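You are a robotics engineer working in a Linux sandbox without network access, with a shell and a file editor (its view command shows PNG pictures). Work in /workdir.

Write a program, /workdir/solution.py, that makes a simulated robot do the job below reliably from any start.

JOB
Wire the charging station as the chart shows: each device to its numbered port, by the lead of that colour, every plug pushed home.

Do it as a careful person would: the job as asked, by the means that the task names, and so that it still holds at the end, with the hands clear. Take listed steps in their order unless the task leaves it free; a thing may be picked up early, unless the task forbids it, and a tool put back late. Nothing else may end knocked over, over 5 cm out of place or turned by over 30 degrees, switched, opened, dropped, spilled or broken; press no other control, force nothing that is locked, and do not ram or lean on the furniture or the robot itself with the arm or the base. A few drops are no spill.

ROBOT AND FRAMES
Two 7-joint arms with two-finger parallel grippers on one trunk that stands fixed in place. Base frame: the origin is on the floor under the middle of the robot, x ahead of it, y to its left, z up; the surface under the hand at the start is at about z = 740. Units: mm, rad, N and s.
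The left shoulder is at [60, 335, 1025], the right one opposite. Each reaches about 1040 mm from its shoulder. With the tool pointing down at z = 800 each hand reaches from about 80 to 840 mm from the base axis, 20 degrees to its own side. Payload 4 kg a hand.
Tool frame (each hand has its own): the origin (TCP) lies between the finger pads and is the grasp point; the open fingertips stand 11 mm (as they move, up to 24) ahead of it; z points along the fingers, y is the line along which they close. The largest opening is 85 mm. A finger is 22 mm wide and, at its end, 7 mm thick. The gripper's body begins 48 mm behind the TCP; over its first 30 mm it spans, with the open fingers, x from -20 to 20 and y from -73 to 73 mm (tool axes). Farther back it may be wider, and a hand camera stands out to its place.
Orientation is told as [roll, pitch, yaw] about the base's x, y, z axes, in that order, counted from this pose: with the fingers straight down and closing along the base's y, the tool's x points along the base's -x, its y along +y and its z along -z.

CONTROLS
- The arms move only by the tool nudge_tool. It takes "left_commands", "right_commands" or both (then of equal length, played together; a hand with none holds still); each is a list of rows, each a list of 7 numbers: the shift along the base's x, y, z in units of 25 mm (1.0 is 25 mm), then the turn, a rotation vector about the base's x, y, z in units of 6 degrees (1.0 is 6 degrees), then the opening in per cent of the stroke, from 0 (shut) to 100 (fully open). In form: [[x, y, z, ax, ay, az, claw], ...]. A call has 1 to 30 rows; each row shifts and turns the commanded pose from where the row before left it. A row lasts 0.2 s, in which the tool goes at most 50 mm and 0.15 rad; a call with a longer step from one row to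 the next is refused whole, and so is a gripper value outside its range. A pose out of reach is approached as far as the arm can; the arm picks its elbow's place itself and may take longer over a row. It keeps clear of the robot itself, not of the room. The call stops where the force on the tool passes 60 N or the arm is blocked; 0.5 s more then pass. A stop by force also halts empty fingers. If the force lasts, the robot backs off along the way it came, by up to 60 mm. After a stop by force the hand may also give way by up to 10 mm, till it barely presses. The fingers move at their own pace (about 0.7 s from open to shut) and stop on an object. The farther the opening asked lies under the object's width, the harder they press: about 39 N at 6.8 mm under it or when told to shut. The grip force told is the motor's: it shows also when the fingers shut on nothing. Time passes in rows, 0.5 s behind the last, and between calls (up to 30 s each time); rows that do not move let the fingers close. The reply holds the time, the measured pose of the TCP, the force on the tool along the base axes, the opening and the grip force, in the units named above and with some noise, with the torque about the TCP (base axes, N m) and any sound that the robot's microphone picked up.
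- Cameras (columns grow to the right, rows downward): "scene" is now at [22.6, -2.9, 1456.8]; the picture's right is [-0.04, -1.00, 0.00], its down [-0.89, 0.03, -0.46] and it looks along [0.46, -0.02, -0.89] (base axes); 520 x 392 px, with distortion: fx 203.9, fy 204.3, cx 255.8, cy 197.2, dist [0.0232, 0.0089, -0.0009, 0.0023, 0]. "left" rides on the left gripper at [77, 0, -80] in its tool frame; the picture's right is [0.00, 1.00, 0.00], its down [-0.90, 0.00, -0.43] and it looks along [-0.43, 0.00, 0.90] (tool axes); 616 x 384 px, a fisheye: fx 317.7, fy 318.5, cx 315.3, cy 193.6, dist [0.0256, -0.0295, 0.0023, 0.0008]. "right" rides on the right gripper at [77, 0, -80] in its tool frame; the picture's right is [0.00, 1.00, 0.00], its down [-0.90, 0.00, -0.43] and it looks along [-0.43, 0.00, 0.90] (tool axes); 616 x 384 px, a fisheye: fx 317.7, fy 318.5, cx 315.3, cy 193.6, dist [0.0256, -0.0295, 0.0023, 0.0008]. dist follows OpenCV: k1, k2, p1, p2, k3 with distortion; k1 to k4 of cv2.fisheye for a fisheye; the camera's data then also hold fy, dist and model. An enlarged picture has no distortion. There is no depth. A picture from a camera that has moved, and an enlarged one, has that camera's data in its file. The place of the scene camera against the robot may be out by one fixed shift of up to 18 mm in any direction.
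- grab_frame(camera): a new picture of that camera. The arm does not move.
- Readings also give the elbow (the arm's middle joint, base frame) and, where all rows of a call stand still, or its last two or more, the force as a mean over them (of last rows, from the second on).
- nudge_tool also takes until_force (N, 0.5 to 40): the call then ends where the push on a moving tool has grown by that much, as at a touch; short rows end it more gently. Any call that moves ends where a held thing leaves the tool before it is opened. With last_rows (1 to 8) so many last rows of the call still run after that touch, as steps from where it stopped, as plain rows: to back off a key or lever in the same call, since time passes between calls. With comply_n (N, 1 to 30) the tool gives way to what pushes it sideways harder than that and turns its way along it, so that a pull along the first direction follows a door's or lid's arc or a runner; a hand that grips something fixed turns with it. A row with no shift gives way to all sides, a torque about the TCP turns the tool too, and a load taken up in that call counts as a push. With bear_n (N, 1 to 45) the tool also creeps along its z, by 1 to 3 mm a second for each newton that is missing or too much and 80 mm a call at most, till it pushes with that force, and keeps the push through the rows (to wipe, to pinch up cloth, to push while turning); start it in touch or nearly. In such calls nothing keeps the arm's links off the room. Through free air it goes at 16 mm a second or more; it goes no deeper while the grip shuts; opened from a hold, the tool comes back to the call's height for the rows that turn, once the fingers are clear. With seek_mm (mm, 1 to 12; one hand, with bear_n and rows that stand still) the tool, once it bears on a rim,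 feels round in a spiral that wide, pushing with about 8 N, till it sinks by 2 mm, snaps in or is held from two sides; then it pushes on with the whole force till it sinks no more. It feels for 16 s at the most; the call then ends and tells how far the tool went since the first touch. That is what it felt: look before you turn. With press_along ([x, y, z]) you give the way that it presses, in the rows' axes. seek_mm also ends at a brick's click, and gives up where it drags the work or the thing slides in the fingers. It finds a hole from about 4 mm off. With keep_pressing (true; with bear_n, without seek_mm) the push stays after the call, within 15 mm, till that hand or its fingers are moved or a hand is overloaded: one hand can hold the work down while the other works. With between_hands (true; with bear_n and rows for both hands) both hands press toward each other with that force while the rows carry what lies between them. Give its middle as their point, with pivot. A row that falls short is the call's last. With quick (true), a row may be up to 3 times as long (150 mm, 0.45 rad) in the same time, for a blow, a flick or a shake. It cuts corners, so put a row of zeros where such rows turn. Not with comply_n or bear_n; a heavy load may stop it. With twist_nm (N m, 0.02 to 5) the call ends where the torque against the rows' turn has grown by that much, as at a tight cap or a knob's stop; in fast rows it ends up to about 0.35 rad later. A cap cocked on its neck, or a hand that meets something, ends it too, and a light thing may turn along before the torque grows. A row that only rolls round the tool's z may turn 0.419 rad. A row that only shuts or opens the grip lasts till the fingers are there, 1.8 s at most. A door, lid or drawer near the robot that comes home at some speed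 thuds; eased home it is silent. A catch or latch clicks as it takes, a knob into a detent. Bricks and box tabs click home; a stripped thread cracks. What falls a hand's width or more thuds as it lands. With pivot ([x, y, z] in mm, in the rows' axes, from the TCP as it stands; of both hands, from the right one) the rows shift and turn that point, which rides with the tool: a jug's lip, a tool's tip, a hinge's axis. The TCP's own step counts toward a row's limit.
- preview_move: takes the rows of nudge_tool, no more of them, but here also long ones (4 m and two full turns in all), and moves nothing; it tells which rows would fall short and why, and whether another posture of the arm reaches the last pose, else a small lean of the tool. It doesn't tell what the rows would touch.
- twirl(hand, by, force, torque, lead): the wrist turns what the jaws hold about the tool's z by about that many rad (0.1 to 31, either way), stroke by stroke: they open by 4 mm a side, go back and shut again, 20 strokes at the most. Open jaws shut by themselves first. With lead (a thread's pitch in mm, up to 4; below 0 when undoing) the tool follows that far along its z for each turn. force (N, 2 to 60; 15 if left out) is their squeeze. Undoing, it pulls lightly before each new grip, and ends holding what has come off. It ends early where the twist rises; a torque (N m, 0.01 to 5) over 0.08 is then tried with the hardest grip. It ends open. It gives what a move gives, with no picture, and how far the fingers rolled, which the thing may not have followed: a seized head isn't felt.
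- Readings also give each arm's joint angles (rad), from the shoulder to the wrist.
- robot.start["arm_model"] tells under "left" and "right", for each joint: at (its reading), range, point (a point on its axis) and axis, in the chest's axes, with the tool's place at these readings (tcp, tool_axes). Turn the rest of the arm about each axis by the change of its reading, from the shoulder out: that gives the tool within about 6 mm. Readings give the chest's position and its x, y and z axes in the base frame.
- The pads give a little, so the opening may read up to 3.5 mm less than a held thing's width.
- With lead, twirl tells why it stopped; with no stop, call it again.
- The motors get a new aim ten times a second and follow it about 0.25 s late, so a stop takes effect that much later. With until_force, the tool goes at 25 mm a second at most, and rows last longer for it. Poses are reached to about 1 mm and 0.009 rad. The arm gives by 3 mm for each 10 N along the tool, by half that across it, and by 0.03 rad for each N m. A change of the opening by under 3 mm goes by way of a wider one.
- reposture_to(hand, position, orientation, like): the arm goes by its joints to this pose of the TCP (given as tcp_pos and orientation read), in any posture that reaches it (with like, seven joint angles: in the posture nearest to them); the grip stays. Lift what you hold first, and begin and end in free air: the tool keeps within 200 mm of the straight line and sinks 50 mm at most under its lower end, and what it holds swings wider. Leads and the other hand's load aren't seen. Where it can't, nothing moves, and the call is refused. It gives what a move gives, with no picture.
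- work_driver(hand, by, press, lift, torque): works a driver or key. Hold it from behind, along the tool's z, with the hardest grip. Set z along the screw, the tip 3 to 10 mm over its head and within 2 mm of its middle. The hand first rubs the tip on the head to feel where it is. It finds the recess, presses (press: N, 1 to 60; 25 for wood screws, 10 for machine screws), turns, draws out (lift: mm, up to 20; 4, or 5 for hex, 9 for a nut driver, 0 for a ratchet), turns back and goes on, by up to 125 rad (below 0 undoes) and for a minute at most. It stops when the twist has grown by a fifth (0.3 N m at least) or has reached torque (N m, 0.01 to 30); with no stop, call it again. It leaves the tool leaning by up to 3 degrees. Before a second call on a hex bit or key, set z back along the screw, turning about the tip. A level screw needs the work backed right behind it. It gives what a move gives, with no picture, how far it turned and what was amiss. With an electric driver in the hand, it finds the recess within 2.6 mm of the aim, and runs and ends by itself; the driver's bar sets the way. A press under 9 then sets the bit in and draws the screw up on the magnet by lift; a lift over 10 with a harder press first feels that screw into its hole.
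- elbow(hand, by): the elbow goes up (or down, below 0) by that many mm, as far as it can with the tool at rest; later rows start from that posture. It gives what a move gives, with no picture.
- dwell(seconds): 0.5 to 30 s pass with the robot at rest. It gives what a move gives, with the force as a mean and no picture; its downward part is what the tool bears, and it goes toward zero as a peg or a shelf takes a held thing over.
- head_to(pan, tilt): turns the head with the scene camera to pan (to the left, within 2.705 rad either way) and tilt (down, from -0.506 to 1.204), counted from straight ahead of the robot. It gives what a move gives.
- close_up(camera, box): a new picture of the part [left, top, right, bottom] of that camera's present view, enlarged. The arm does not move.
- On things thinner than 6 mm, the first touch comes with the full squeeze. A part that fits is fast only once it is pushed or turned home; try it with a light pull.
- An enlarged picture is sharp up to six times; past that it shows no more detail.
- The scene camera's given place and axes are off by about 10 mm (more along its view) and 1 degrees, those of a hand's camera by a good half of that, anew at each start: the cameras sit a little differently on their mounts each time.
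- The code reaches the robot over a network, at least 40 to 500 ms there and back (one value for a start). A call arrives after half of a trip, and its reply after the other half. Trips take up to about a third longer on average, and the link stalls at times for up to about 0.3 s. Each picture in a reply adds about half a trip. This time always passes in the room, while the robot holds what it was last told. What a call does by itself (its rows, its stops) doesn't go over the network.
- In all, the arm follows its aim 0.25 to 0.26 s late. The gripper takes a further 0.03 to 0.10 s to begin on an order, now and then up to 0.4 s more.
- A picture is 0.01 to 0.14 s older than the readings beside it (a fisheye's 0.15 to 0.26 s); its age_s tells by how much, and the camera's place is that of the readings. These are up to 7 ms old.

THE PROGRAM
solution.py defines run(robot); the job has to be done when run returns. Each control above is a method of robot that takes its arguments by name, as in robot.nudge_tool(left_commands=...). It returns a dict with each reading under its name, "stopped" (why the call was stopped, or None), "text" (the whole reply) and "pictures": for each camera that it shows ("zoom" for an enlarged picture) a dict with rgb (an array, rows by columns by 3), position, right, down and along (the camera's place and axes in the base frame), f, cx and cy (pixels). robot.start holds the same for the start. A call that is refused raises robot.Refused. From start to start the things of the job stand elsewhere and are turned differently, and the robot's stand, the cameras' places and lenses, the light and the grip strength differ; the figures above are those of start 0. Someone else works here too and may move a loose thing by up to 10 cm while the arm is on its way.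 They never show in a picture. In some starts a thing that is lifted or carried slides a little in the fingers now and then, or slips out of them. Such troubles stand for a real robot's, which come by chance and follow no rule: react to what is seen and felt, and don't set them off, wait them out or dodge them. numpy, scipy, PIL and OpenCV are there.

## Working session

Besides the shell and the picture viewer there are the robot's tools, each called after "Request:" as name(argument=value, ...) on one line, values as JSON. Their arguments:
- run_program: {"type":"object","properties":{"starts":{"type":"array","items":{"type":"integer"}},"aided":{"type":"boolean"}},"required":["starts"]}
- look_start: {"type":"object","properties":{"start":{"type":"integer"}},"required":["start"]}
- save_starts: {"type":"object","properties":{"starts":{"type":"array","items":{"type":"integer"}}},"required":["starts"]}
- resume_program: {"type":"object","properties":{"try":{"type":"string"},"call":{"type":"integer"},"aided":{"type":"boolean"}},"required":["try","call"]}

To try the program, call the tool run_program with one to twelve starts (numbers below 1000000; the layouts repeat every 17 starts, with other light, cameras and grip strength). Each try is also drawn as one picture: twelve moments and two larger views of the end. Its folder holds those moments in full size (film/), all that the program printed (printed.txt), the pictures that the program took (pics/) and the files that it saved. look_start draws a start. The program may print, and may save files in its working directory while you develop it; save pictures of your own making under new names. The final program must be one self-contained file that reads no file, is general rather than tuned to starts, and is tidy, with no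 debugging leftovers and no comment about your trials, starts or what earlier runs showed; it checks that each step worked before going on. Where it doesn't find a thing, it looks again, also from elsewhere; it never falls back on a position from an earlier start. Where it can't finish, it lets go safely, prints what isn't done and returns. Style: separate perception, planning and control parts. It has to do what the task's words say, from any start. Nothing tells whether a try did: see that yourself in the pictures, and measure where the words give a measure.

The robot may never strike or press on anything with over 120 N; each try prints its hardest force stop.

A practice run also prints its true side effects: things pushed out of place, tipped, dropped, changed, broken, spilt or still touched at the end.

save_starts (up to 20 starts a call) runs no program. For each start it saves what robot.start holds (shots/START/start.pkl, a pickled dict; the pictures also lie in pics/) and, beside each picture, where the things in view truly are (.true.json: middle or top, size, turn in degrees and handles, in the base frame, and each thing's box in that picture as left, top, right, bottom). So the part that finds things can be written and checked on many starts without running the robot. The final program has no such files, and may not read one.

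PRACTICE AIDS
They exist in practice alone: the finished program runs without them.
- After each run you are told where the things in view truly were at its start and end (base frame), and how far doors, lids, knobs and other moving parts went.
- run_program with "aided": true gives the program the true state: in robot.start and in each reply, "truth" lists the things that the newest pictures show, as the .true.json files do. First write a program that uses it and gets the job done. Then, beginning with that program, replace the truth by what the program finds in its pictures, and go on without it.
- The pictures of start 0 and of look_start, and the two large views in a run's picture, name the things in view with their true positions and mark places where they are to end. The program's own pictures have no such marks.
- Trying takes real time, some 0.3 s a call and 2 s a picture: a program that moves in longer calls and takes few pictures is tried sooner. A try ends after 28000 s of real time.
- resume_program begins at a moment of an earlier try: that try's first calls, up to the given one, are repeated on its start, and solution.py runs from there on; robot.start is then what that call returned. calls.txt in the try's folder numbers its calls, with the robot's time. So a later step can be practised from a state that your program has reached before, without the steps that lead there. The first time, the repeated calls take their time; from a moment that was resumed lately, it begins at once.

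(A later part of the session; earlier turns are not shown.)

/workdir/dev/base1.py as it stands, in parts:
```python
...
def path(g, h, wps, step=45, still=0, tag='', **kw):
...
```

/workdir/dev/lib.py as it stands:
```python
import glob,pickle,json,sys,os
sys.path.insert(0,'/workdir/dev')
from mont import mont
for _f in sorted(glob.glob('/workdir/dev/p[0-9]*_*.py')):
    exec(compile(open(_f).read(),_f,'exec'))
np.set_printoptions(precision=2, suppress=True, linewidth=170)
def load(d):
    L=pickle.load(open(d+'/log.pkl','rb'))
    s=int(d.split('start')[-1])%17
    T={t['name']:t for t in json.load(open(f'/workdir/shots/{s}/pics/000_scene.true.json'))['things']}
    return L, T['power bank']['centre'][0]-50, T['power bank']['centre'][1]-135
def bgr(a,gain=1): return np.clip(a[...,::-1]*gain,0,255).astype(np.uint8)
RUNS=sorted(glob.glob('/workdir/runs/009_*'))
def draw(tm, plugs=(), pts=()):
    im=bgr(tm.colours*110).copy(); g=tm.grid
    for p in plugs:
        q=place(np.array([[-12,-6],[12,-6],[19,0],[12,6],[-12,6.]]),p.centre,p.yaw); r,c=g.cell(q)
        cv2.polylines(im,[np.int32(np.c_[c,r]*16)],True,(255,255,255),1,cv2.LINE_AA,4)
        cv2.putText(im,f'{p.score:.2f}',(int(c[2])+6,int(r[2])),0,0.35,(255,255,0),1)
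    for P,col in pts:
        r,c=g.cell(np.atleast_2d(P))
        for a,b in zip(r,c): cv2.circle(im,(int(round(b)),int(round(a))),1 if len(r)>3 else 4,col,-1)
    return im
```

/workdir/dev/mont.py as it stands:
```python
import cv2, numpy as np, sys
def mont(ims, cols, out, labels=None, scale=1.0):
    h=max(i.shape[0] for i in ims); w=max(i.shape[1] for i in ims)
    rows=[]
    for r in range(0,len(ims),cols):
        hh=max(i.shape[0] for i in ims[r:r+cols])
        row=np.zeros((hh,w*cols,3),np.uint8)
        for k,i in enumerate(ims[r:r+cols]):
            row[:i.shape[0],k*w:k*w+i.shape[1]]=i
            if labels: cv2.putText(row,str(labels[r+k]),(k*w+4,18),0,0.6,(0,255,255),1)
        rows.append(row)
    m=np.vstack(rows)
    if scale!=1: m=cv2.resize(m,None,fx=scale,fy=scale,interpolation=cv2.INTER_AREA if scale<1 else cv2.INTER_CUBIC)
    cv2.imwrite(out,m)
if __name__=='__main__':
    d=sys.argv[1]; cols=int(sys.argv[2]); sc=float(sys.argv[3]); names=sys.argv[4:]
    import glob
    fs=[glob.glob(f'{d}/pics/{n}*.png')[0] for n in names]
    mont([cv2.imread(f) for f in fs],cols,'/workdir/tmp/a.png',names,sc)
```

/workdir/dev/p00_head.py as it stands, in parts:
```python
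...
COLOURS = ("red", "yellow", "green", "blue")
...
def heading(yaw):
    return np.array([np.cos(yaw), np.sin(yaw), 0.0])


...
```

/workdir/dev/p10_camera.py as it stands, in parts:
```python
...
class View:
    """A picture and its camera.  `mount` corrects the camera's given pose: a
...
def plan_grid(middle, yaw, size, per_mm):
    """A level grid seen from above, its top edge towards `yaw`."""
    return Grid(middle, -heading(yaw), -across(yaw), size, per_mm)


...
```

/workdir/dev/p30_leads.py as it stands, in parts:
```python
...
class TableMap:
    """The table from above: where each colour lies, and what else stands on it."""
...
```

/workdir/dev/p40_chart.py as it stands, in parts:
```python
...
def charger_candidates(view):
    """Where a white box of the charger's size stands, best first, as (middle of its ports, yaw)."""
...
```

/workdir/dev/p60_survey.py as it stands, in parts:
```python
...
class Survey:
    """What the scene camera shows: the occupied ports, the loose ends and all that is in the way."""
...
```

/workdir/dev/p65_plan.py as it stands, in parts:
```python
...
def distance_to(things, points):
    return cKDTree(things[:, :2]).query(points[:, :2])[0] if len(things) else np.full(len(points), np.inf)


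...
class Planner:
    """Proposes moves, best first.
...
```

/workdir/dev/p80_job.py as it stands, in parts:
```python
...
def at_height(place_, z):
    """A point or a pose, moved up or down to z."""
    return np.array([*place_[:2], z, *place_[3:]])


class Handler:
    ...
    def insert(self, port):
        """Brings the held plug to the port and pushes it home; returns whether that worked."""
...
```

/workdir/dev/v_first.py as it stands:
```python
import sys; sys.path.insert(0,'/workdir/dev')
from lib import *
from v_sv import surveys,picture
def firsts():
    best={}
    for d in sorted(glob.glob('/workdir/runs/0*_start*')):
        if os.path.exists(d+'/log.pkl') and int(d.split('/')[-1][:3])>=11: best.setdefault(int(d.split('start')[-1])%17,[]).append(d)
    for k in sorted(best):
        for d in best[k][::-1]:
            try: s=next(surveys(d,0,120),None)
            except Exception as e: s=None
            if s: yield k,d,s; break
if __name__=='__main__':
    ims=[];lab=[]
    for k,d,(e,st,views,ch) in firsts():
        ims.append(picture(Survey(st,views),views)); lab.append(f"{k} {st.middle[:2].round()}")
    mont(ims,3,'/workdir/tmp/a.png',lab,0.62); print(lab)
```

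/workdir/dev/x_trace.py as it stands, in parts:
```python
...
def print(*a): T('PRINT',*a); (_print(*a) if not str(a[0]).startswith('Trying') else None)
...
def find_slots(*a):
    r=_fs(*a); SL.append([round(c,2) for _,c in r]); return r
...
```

View /workdir/tmp/b.png

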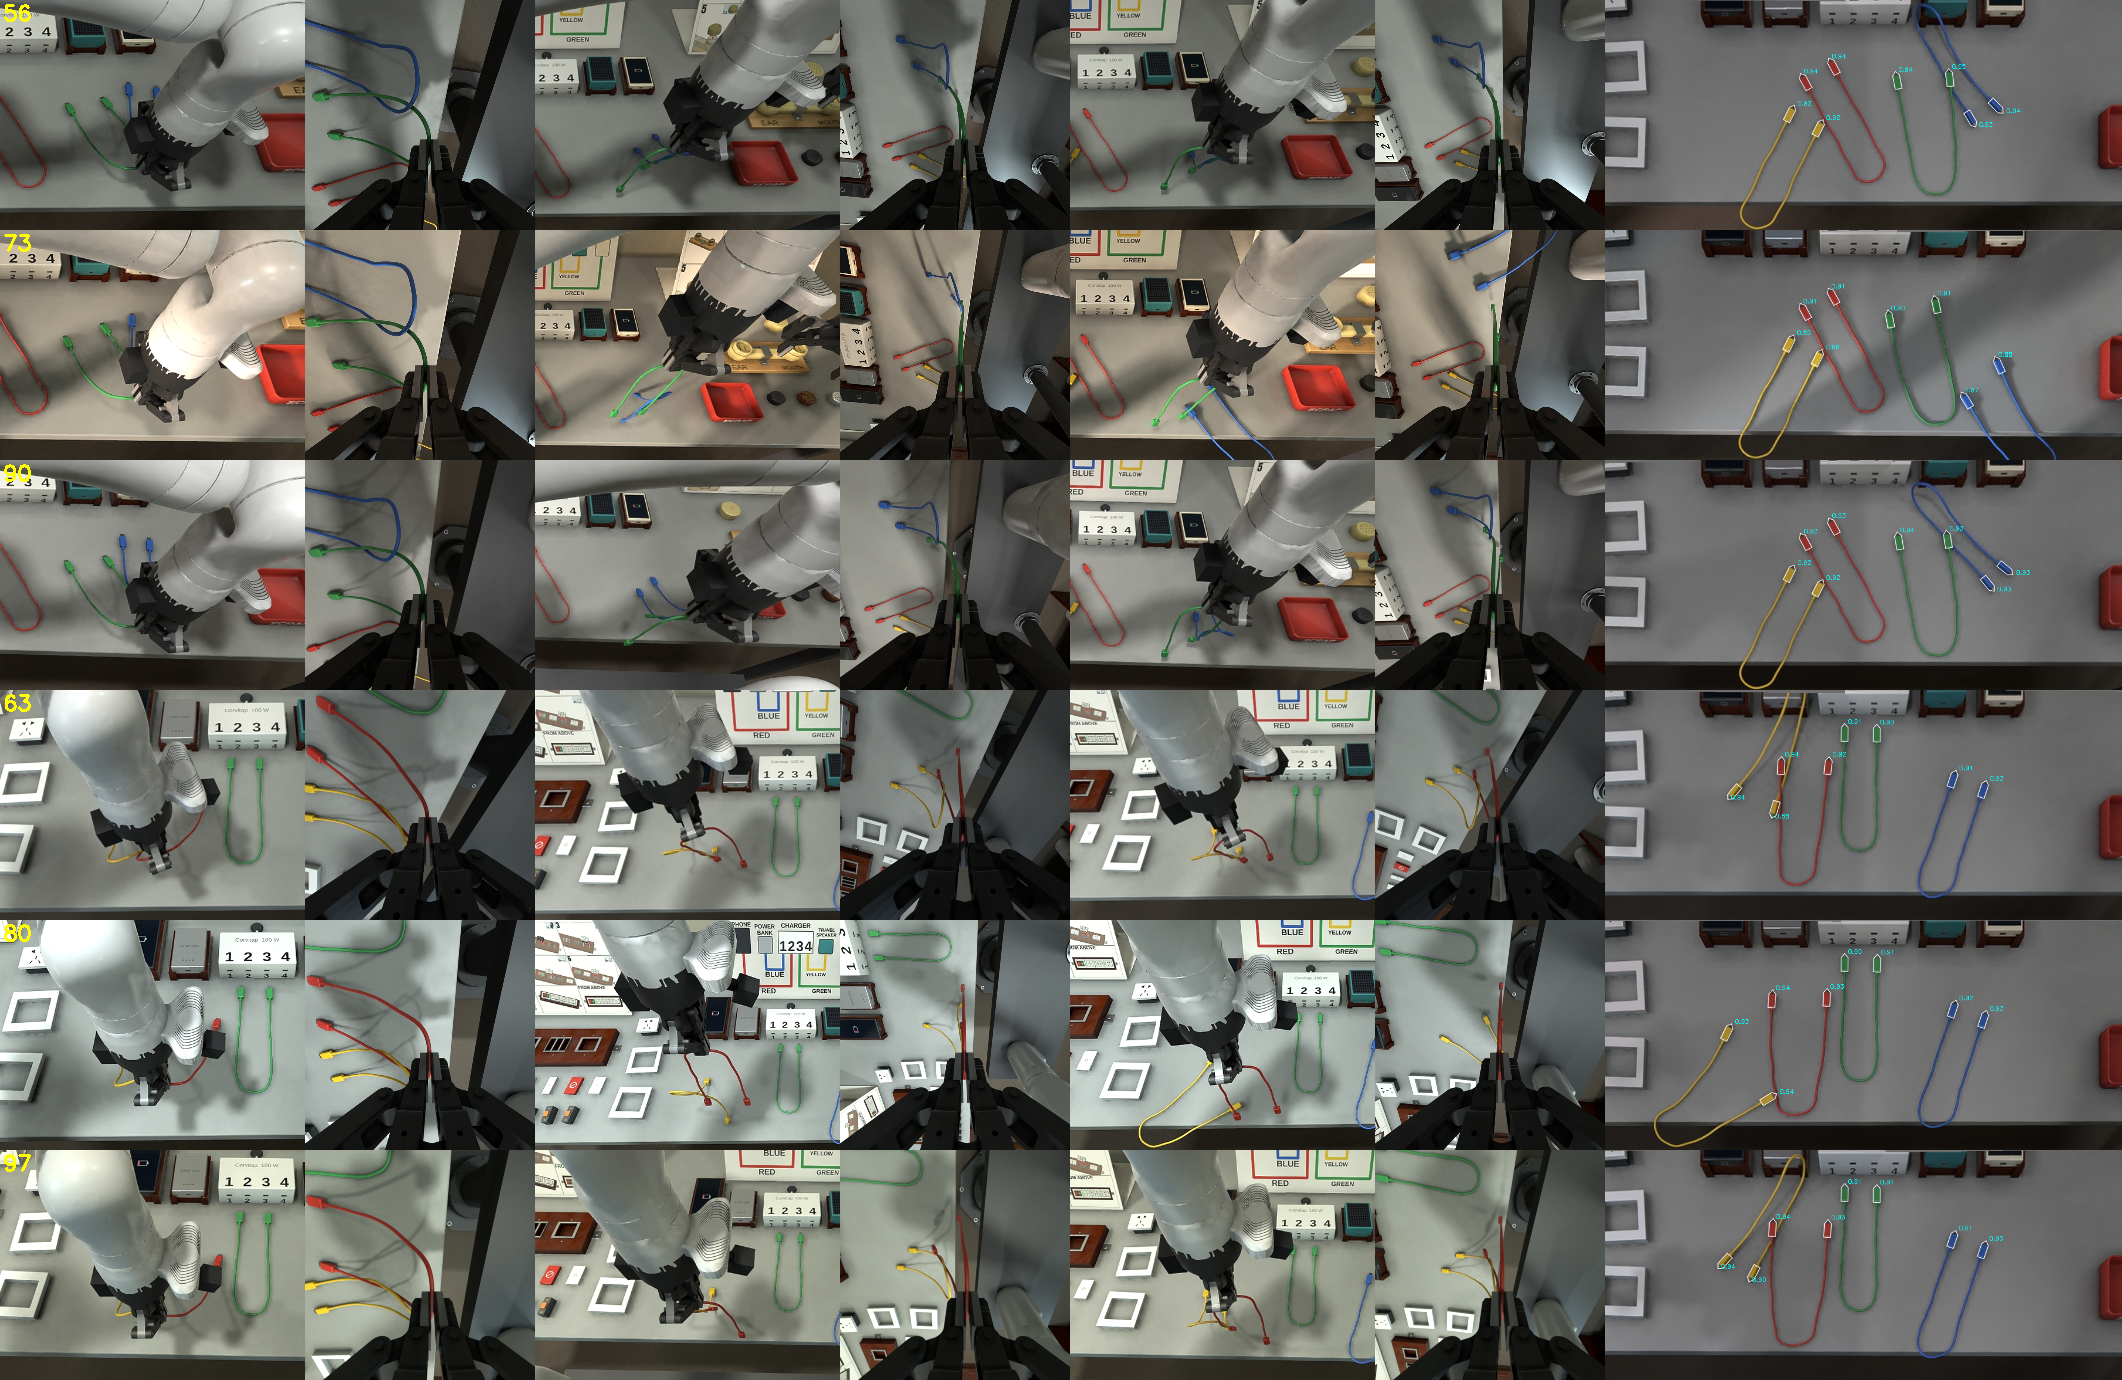

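View /workdir/tmp/a.png

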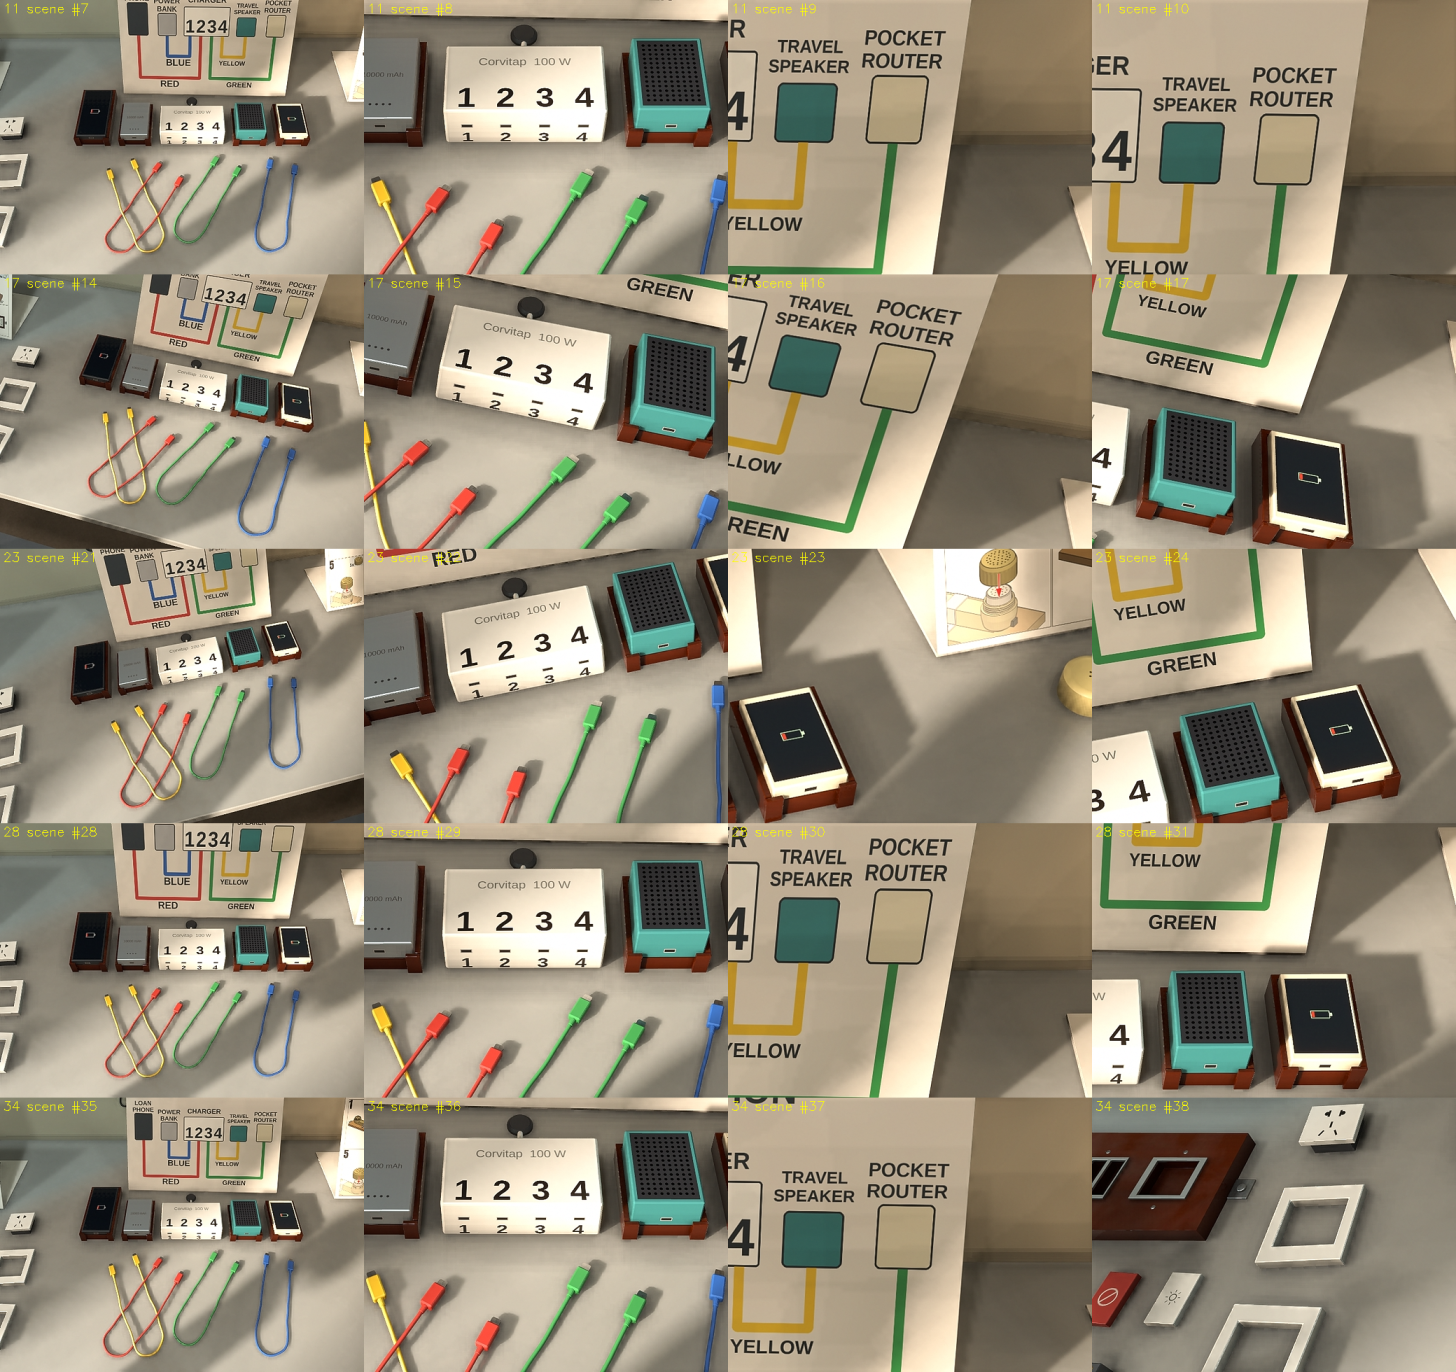

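```bash
cd /workdir; cat > tmp/t.py <<'E'
import sys; sys.path.insert(0,'/workdir/dev')
from lib import *
from v_first import firsts
ims=[];lab=[]
for k,d,(e,st,views,ch) in firsts():
    sv=Survey(st,views); P=Planner(st); P.survey=sv
    cs=[c for c in COLOURS if any(distance_to(sv.lead_points[o],sv.lead_points[c][::5]).min()<3 for o in COLOURS if o!=c)]
    if not cs: continue
    pts=np.vstack([sv.lead_points[c] for c in cs]); m=(pts.min(0)+pts.max(0))/2
    g=plan_grid(at_height(m,744),0,(290,230),1.9); tm=TableMap(g,views)
    ims.append(bgr(tm.colours*125)); lab.append(str(k))
mont(ims,5,'tmp/a.png',lab,0.9)
L=pickle.load(open('runs/023_start55/log.pkl','rb')); P=[e for e in L if e['kind']=='pic']
c=charger_candidates(View(P[0]['pic']))[:3]; print(c); v=View(P[1]['pic']); middle,yaw=c[0]
for depth in range(-45,46,15):
    s=find_slots(v,middle+depth*heading(yaw),yaw,(44,234),10); print(depth,[(p[1:].round(1).tolist(),round(q,2)) for p,q in sorted(s,key=lambda x:-x[0][1])])
E
python3 tmp/t.py; cat dev/p40_chart.py | sed -n 1,50p
```

```text
# ----------------------------------------------------------------------------
# Perception: the charger from afar, and the chart
# ----------------------------------------------------------------------------

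def charger_candidates(view):
    """Where a white box of the charger's size stands, best first, as (middle of its ports, yaw)."""
    depth, width, height = CHARGER_SIZE
    found = []
    for yaw in np.arange(-0.45, 0.46, 0.15):
        grid = plan_grid((600.0, 0.0, TABLE_Z + height), yaw, (560, 1000), 0.4)
        colours, inside = view.sample(grid.points())
        light = ndimage.grey_closing(np.log(colours.min(axis=-1) + 8.0), 5).astype(np.float32)

        def block(rows, columns, down=0.0, right=0.0):
            size = (int(columns * grid.per_mm) | 1, int(rows * grid.per_mm) | 1)
            return np.roll(cv2.blur(light, size), (-int(down * grid.per_mm), -int(right * grid.per_mm)), (0, 1))

        top = np.min([block(depth - 15, width / 4, 0, side * width / 3) for side in (-1, 0, 1)], axis=0)
        around = np.max([block(depth - 15, 12, 0, width / 2 + 14), block(depth - 15, 12, 0, -width / 2 - 14),
                         block(12, width - 20, -depth / 2 - 12), block(12, width - 20, depth / 2 + 60)], axis=0)
        for row, column, score in peaks((top - around) * inside, 25, 0.03, 3):
            middle = grid.point(row, column) - depth / 2 * heading(yaw)
            found.append((score, np.array([middle[0], middle[1], TABLE_Z + PORT_RISE]), yaw))
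    kept = []
    for _, middle, yaw in sorted(found, key=lambda candidate: -candidate[0]):
        if all(np.linalg.norm(middle - other) > 50 for other, _ in kept):
            kept.append((middle, yaw))
    return kept


def row_pose(view, pixels):
    """The middle and the yaw of the charger's ports, from one picture."""
    points = view.hit(pixels, (0, 0, TABLE_Z + PORT_RISE), UP)
    leftward = points[0] - points[-1]
    return points.mean(axis=0), float(np.arctan2(-leftward[0], leftward[1]))


@dataclass
class Wire:
    """One line of the chart: the port's number, the device's place from the left and its colour."""
    colour: str
    number: int
    place: int
    shade: np.ndarray


def chart_grid(middle, yaw):
    return Grid(middle + CHART_BEHIND * heading(yaw) + 110 * UP, -UP, -across(yaw), (340, 760), 1.0)
Traceback (most recent call last):
  File "/workdir/tmp/t.py", line 10, in <module>
    g=plan_grid(at_height(m,744),0,(290,230),1.9); tm=TableMap(g,views)
                                                      ~~~~~~~~^^^^^^^^^
  File "/workdir/dev/p30_leads.py", line 67, in __init__
    total += colours / table_grey(colours[inside]) * share[..., None]
                       ~~~~~~~~~~^^^^^^^^^^^^^^^^^
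  File "/workdir/dev/p30_leads.py", line 147, in table_grey
    return np.median(colours[level > 0.7 * np.percentile(level, 70)], axis=0)
                                           ~~~~~~~~~~~~~^^^^^^^^^^^
IndexError: index -1 is out of bounds for axis 0 with size 0
```

View /workdir/tmp/a.png

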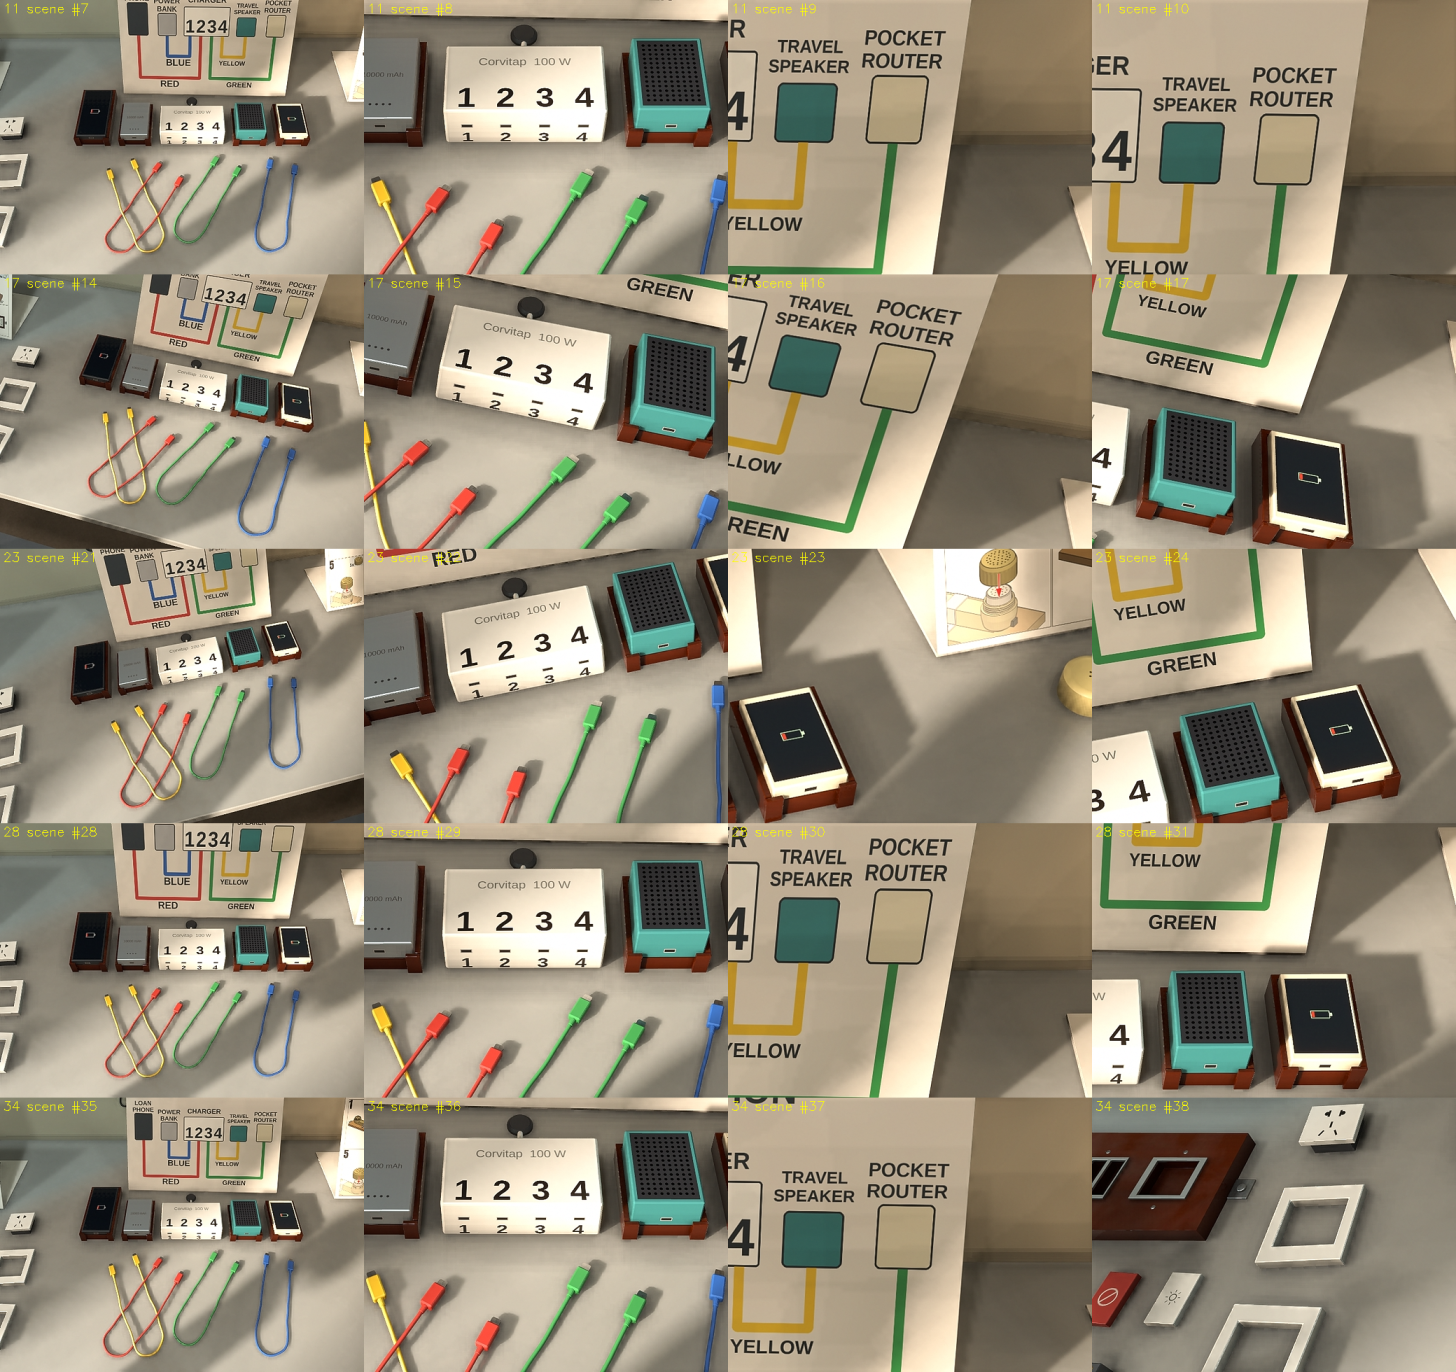

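```bash
cd /workdir; wc -l dev/p*.py; cat dev/p00_head.py dev/p10_camera.py dev/p20_ports.py
```

```text
   78 dev/p00_head.py
   98 dev/p10_camera.py
  115 dev/p20_ports.py
  153 dev/p30_leads.py
  103 dev/p40_chart.py
   53 dev/p50_held.py
  104 dev/p60_survey.py
  385 dev/p65_plan.py
  144 dev/p70_arm.py
  568 dev/p80_job.py
 1801 total
"""Wires the charging station as its chart shows.

Perception turns pictures into ports, plugs and cables; planning picks the next
move so that no lead is laid over a loose plug; control carries the moves out
and checks each one by sight, sound and feel.  Units: mm, rad, N.
"""
from dataclasses import dataclass, field, replace
from itertools import combinations

import cv2
import numpy as np
from scipy import ndimage
from scipy.optimize import least_squares, linear_sum_assignment, minimize
from scipy.spatial import cKDTree
from scipy.spatial.transform import Rotation

# ----------------------------------------------------------------------------
# The robot and the shapes of the things
# ----------------------------------------------------------------------------

HANDS = ("left", "right")
SIDE = {"left": 1.0, "right": -1.0}
SHOULDER = {"left": np.array([60.0, 335.0]), "right": np.array([60.0, -335.0])}
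TOOL_DOWN = np.diag([-1.0, 1.0, -1.0])
CAMERA_IN_TOOL = np.array([77.0, 0.0, -80.0])
CAMERA_AXES_IN_TOOL = np.array([[0.0, -0.9026, -0.4305], [1.0, 0.0, 0.0], [0.0, -0.4305, 0.9026]])
FINGER_REACH = 23.9
FINGER_WIDTH = 22.0
FINGER_THICKNESS = 7.0
STROKE = 85.0
WRIST_MIDDLE = np.radians(90)
# How far from its shoulder a hand that points down can be: near the table, and at the shoulder's height.
LOW_REACH, HIGH_REACH = (242.0, 725.0), 662.0
PARK_POSITION, PARK_YAW = np.array([320.0, 540.0, 990.0]), 0.6
PARK_JOINTS = [-1.7, 0.6, -1.6, 1.9, 0.6, 1.3, 2.5]
UP = np.array([0.0, 0.0, 1.0])

TABLE_Z = 740.0
COLOURS = ("red", "yellow", "green", "blue")
BODY_LENGTH, BODY_WIDTH, BODY_HEIGHT = 24.0, 12.0, 8.0
BODY_ROUNDING = 0.65
NOSE_LENGTH = 7.0
CABLE_WIDTH = 4.0
LEAD_LENGTH = 400.0
PORT_SIZE = (9.0, 3.4)
PORT_RISE = 28.0
CHARGER_PORTS = 4
CHARGER_PITCH = 36.0
CHARGER_SIZE = (75.0, 150.0, 50.0)
CHART_BEHIND = 175.0
STATION_HALF_WIDTH = 290.0

# From the ports' faces: the part of the table that is watched, where plugs are laid and where fingers may come down.
WORK_DEPTH, WORK_HALF_WIDTH = (-400.0, -8.0), 430.0
PLUG_DEPTH = (-258.0, -66.0)
HAND_DEPTH = (-298.0, -60.0)


def heading(yaw):
    return np.array([np.cos(yaw), np.sin(yaw), 0.0])


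def across(yaw):
    return np.array([-np.sin(yaw), np.cos(yaw), 0.0])


def wrap(angle):
    return (angle + np.pi) % (2 * np.pi) - np.pi


def unit(vector):
    return vector / max(np.linalg.norm(vector), 1e-9)


def tool_axes(roll, pitch, yaw):
    return Rotation.from_euler("xyz", [roll, pitch, yaw]).as_matrix() @ TOOL_DOWN


# ----------------------------------------------------------------------------
# Perception: cameras and flat maps
# ----------------------------------------------------------------------------

class View:
    """A picture and its camera.  `mount` corrects the camera's given pose: a
    rotation vector and a shift, both in the camera's own axes."""

    def __init__(self, picture, mount=np.zeros(6)):
        self.picture = picture
        self.rgb = picture.get("rgb")
        given = np.column_stack([picture["right"], picture["down"], picture["along"]])
        self.axes = given @ Rotation.from_rotvec(mount[:3]).as_matrix()
        self.origin = np.asarray(picture["position"], float) + given @ mount[3:]
        self.focal = np.array([picture["f"], picture.get("fy", picture["f"])])
        self.centre = np.array([picture["cx"], picture["cy"]])

    def remounted(self, mount):
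        return View(self.picture, mount)

    def project(self, points):
        local = (np.asarray(points, float) - self.origin) @ self.axes
        flat = local[..., :2] / np.maximum(local[..., 2:], 1e-3)
        radius = np.maximum(np.linalg.norm(flat, axis=-1, keepdims=True), 1e-9)
        k = self.picture.get("dist")
        if self.picture.get("model") == "fisheye":
            angle = np.arctan(radius)
            flat = flat / radius * angle * np.polyval([k[3], k[2], k[1], k[0], 1], angle ** 2)
        elif k is not None:
            flat = flat * (1 + k[0] * radius ** 2 + k[1] * radius ** 4)
        return flat * self.focal + self.centre

    def hit(self, pixels, point, normal):
        """Where the rays through pixels of an enlarged picture meet a plane."""
        flat = (np.asarray(pixels, float) - self.centre) / self.focal
        rays = np.concatenate([flat, np.ones_like(flat[..., :1])], axis=-1) @ self.axes.T
        depth = (np.asarray(point) - self.origin) @ normal / (rays @ normal)
        return self.origin + rays * np.asarray(depth)[..., None]

    def sample(self, points):
        """The colours at a 2-d array of points, and which of them are in the picture."""
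        pixels = self.project(points).astype(np.float32)
        height, width = self.rgb.shape[:2]
        inside = np.all((pixels >= 0) & (pixels <= [width - 1, height - 1]), axis=-1)
        colours = cv2.remap(self.rgb.astype(np.float32), pixels[..., 0], pixels[..., 1],
                            cv2.INTER_LINEAR, borderMode=cv2.BORDER_REPLICATE)
        return colours, inside


class Grid:
    """A rectangular raster in a plane: rows run along `down`, columns along `right`."""

    def __init__(self, middle, down, right, size, per_mm):
        self.middle, self.down, self.right = np.asarray(middle, float), down, right
        self.per_mm = per_mm
        self.shape = tuple(2 * int(round(s * per_mm / 2)) + 1 for s in size)
        self.half = (np.array(self.shape) - 1) / 2

    def point(self, row, column):
        row = (np.asarray(row)[..., None] - self.half[0]) / self.per_mm
        column = (np.asarray(column)[..., None] - self.half[1]) / self.per_mm
        return self.middle + row * self.down + column * self.right

    def points(self):
        return self.point(*np.indices(self.shape))

    def cell(self, points):
        offset = (np.asarray(points) - self.middle) * self.per_mm
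        return offset @ self.down + self.half[0], offset @ self.right + self.half[1]

    def read(self, image, points, outside=0.0):
        return ndimage.map_coordinates(image, self.cell(points), output=float, order=1, cval=outside)


def plan_grid(middle, yaw, size, per_mm):
    """A level grid seen from above, its top edge towards `yaw`."""
    return Grid(middle, -heading(yaw), -across(yaw), size, per_mm)


def log_brightness(rgb):
    return np.log(rgb.mean(axis=-1) + 8.0).astype(np.float32)


def peaks(score, apart, floor, most):
    """The best local maxima as (row, column, score), to a fraction of a cell."""
    rows, columns = np.nonzero((score == ndimage.maximum_filter(score, apart)) & (score > floor))
    found = []
    for row, column in sorted(zip(rows, columns), key=lambda cell: -score[cell]):
        if 0 < row < score.shape[0] - 1 and 0 < column < score.shape[1] - 1 and len(found) < most:
            found.append((row + vertex(*score[row - 1:row + 2, column]),
                          column + vertex(*score[row, column - 1:column + 2]), score[row, column]))
    return found


def vertex(before, at, after):
    return float(np.clip(0.5 * (before - after) / min(before - 2 * at + after, -1e-9), -0.5, 0.5))


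# ----------------------------------------------------------------------------
# Perception: ports and the hand cameras' mounts
# ----------------------------------------------------------------------------

FACE_PER_MM = 5.0


def find_slots(view, middle, yaw, size, most):
    """Dark slots in a brighter frame on the upright face through `middle`, best
    first, as (point on the face, contrast)."""
    grid = Grid(middle, -UP, -across(yaw), size, FACE_PER_MM)
    colours, inside = view.sample(grid.points())
    light = log_brightness(colours)
    width, height = (s * FACE_PER_MM for s in PORT_SIZE)

    def mean(columns, rows):
        return cv2.blur(light, (int(columns) | 1, int(rows) | 1))

    def either_side(image, step, axis):
        return np.roll(image, int(step), axis), np.roll(image, -int(step), axis)

    third = mean(width / 4, height / 2)
    slot = np.max([third, *either_side(third, width / 4, 1)], axis=0)
    above = ndimage.maximum_filter(mean(width * 0.7, 3), (5, 1))
    beside = ndimage.maximum_filter(mean(3, height / 2), (1, 7))
    frame = np.min([*either_side(above, height / 2 + 3, 0), *either_side(beside, width / 2 + 3, 1)], axis=0)
    usable = ndimage.minimum_filter(inside, (int(height) + 14, int(width) + 14), mode="constant")
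    score = cv2.GaussianBlur(frame - slot, (0, 0), 1.5) * usable
    slope_down, slope_right = np.gradient(cv2.GaussianBlur(colours.mean(axis=-1), (0, 0), 1.0))

    found = []
    for row, column, contrast in peaks(score, (int(height * 2), int(width * 1.5)), 0.12, most):
        for _ in range(2):
            r, c, dr, dc = int(round(row)), int(round(column)), int(height / 4), int(width / 3)
            row = between_edges(slope_down[:, max(c - dc, 0):c + dc + 1].mean(axis=1), row, height, 5)
            column = between_edges(slope_right[max(r - dr, 0):r + dr + 1].mean(axis=0), column, width, 7)
        found.append((grid.point(row, column), float(contrast)))
    return found


def between_edges(slope, middle, width, slack):
    """The middle of a dark band, from the steepest fall and rise near its borders."""
    edges = []
    for sign in (-1, 1):
        first = int(np.clip(round(middle + sign * width / 2) - slack, 1, len(slope) - 2 * slack - 2))
        best = first + int(np.argmax(sign * slope[first:first + 2 * slack + 1]))
        edges.append(best + vertex(*(sign * slope[best - 1:best + 2])))
    return float(np.mean(edges))


def find_charger_ports(view, middle, yaw, slack):
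    """Pixels of the charger's evenly spaced ports, from left to right, or None.
    They are sought within `slack` of `middle`, in depth and sideways."""
    size = (44, CHARGER_PITCH * CHARGER_PORTS + 2 * slack)
    best, best_score = None, 0.0
    for depth in np.arange(-slack, slack + 1, 15):
        slots = find_slots(view, middle + depth * heading(yaw), yaw, size, 10)
        for group in combinations(sorted(slots, key=lambda slot: -slot[0] @ across(yaw)), CHARGER_PORTS):
            points = np.array([point for point, _ in group])
            steps = np.diff(points, axis=0)
            step = steps.mean(axis=0)
            even = np.abs(steps - step).max() < 1.5
            level = abs(step[2]) < 4.0 and abs(np.linalg.norm(step) / CHARGER_PITCH - 1) < 0.12
            score = sum(contrast for _, contrast in group)
            if even and level and score > best_score:
                best, best_score = points, score
    return None if best is None else view.project(best)


def port_row(middle, yaw, pitch):
    places = (CHARGER_PORTS - 1) / 2 - np.arange(CHARGER_PORTS)
    return middle + pitch * places[:, None] * across(yaw)


def fit_charger(sightings, middle, yaw):
    """Fits the row of ports and the camera's mount to (view, pixels) pairs.
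    Returns the row's middle, its yaw, the mount and the worst miss in mm."""
    def misses(x):
        ports = port_row(x[:3], x[3], x[4])
        errors = []
        for view, pixels in sightings:
            view = view.remounted(x[5:])
            mm_per_pixel = np.linalg.norm(x[:3] - view.origin) / view.focal[0]
            errors.append((view.project(ports) - pixels).ravel() * mm_per_pixel)
        return np.concatenate(errors)

    def cost(x):
        priors = [(x[2] - TABLE_Z - PORT_RISE) / 0.1, (x[3] - yaw) / 0.2, (x[4] - CHARGER_PITCH) / 0.1]
        return np.concatenate([misses(x) / 0.1, priors, x[5:8] / 0.02, x[8:] / 8.0])

    start = np.concatenate([middle, [yaw, CHARGER_PITCH], np.zeros(6)])
    x = least_squares(cost, start, x_scale=[1, 1, 1, 0.01, 0.1, 0.01, 0.01, 0.01, 1, 1, 1]).x
    return x[:3], x[3], x[5:], float(np.abs(misses(x)).max())


def triangulate(views, points):
    """The point nearest to the rays from each view through its point, and the worst miss."""
    rejections = [np.eye(3) - np.outer(ray, ray) for ray in (unit(p - v.origin) for v, p in zip(views, points))]
    point = np.linalg.solve(sum(rejections), sum(m @ v.origin for m, v in zip(rejections, views)))
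    return point, max(np.linalg.norm(m @ (point - v.origin)) for m, v in zip(rejections, views))


def fit_mount(view, pixels, points):
    """The small correction of a camera's pose with which known points fall on their pixels."""
    def cost(mount):
        misses = (view.remounted(mount).project(points) - pixels).ravel() / 0.3
        return np.concatenate([misses, mount[:3] / 0.015, mount[3:] / 10.0])

    return least_squares(cost, np.zeros(6), x_scale=[0.01, 0.01, 0.01, 1, 1, 1]).x


def face_colour(view, port, yaw):
    """The colour of a device's face beside its port, against the table's grey."""
    points = port + np.array([[left * across(yaw) + up * UP for left in (-13, -10, 10, 13)] for up in (-2, 0, 2)])
    return np.median(view.sample(points)[0].reshape(-1, 3), axis=0) / table_grey(view.rgb)
```

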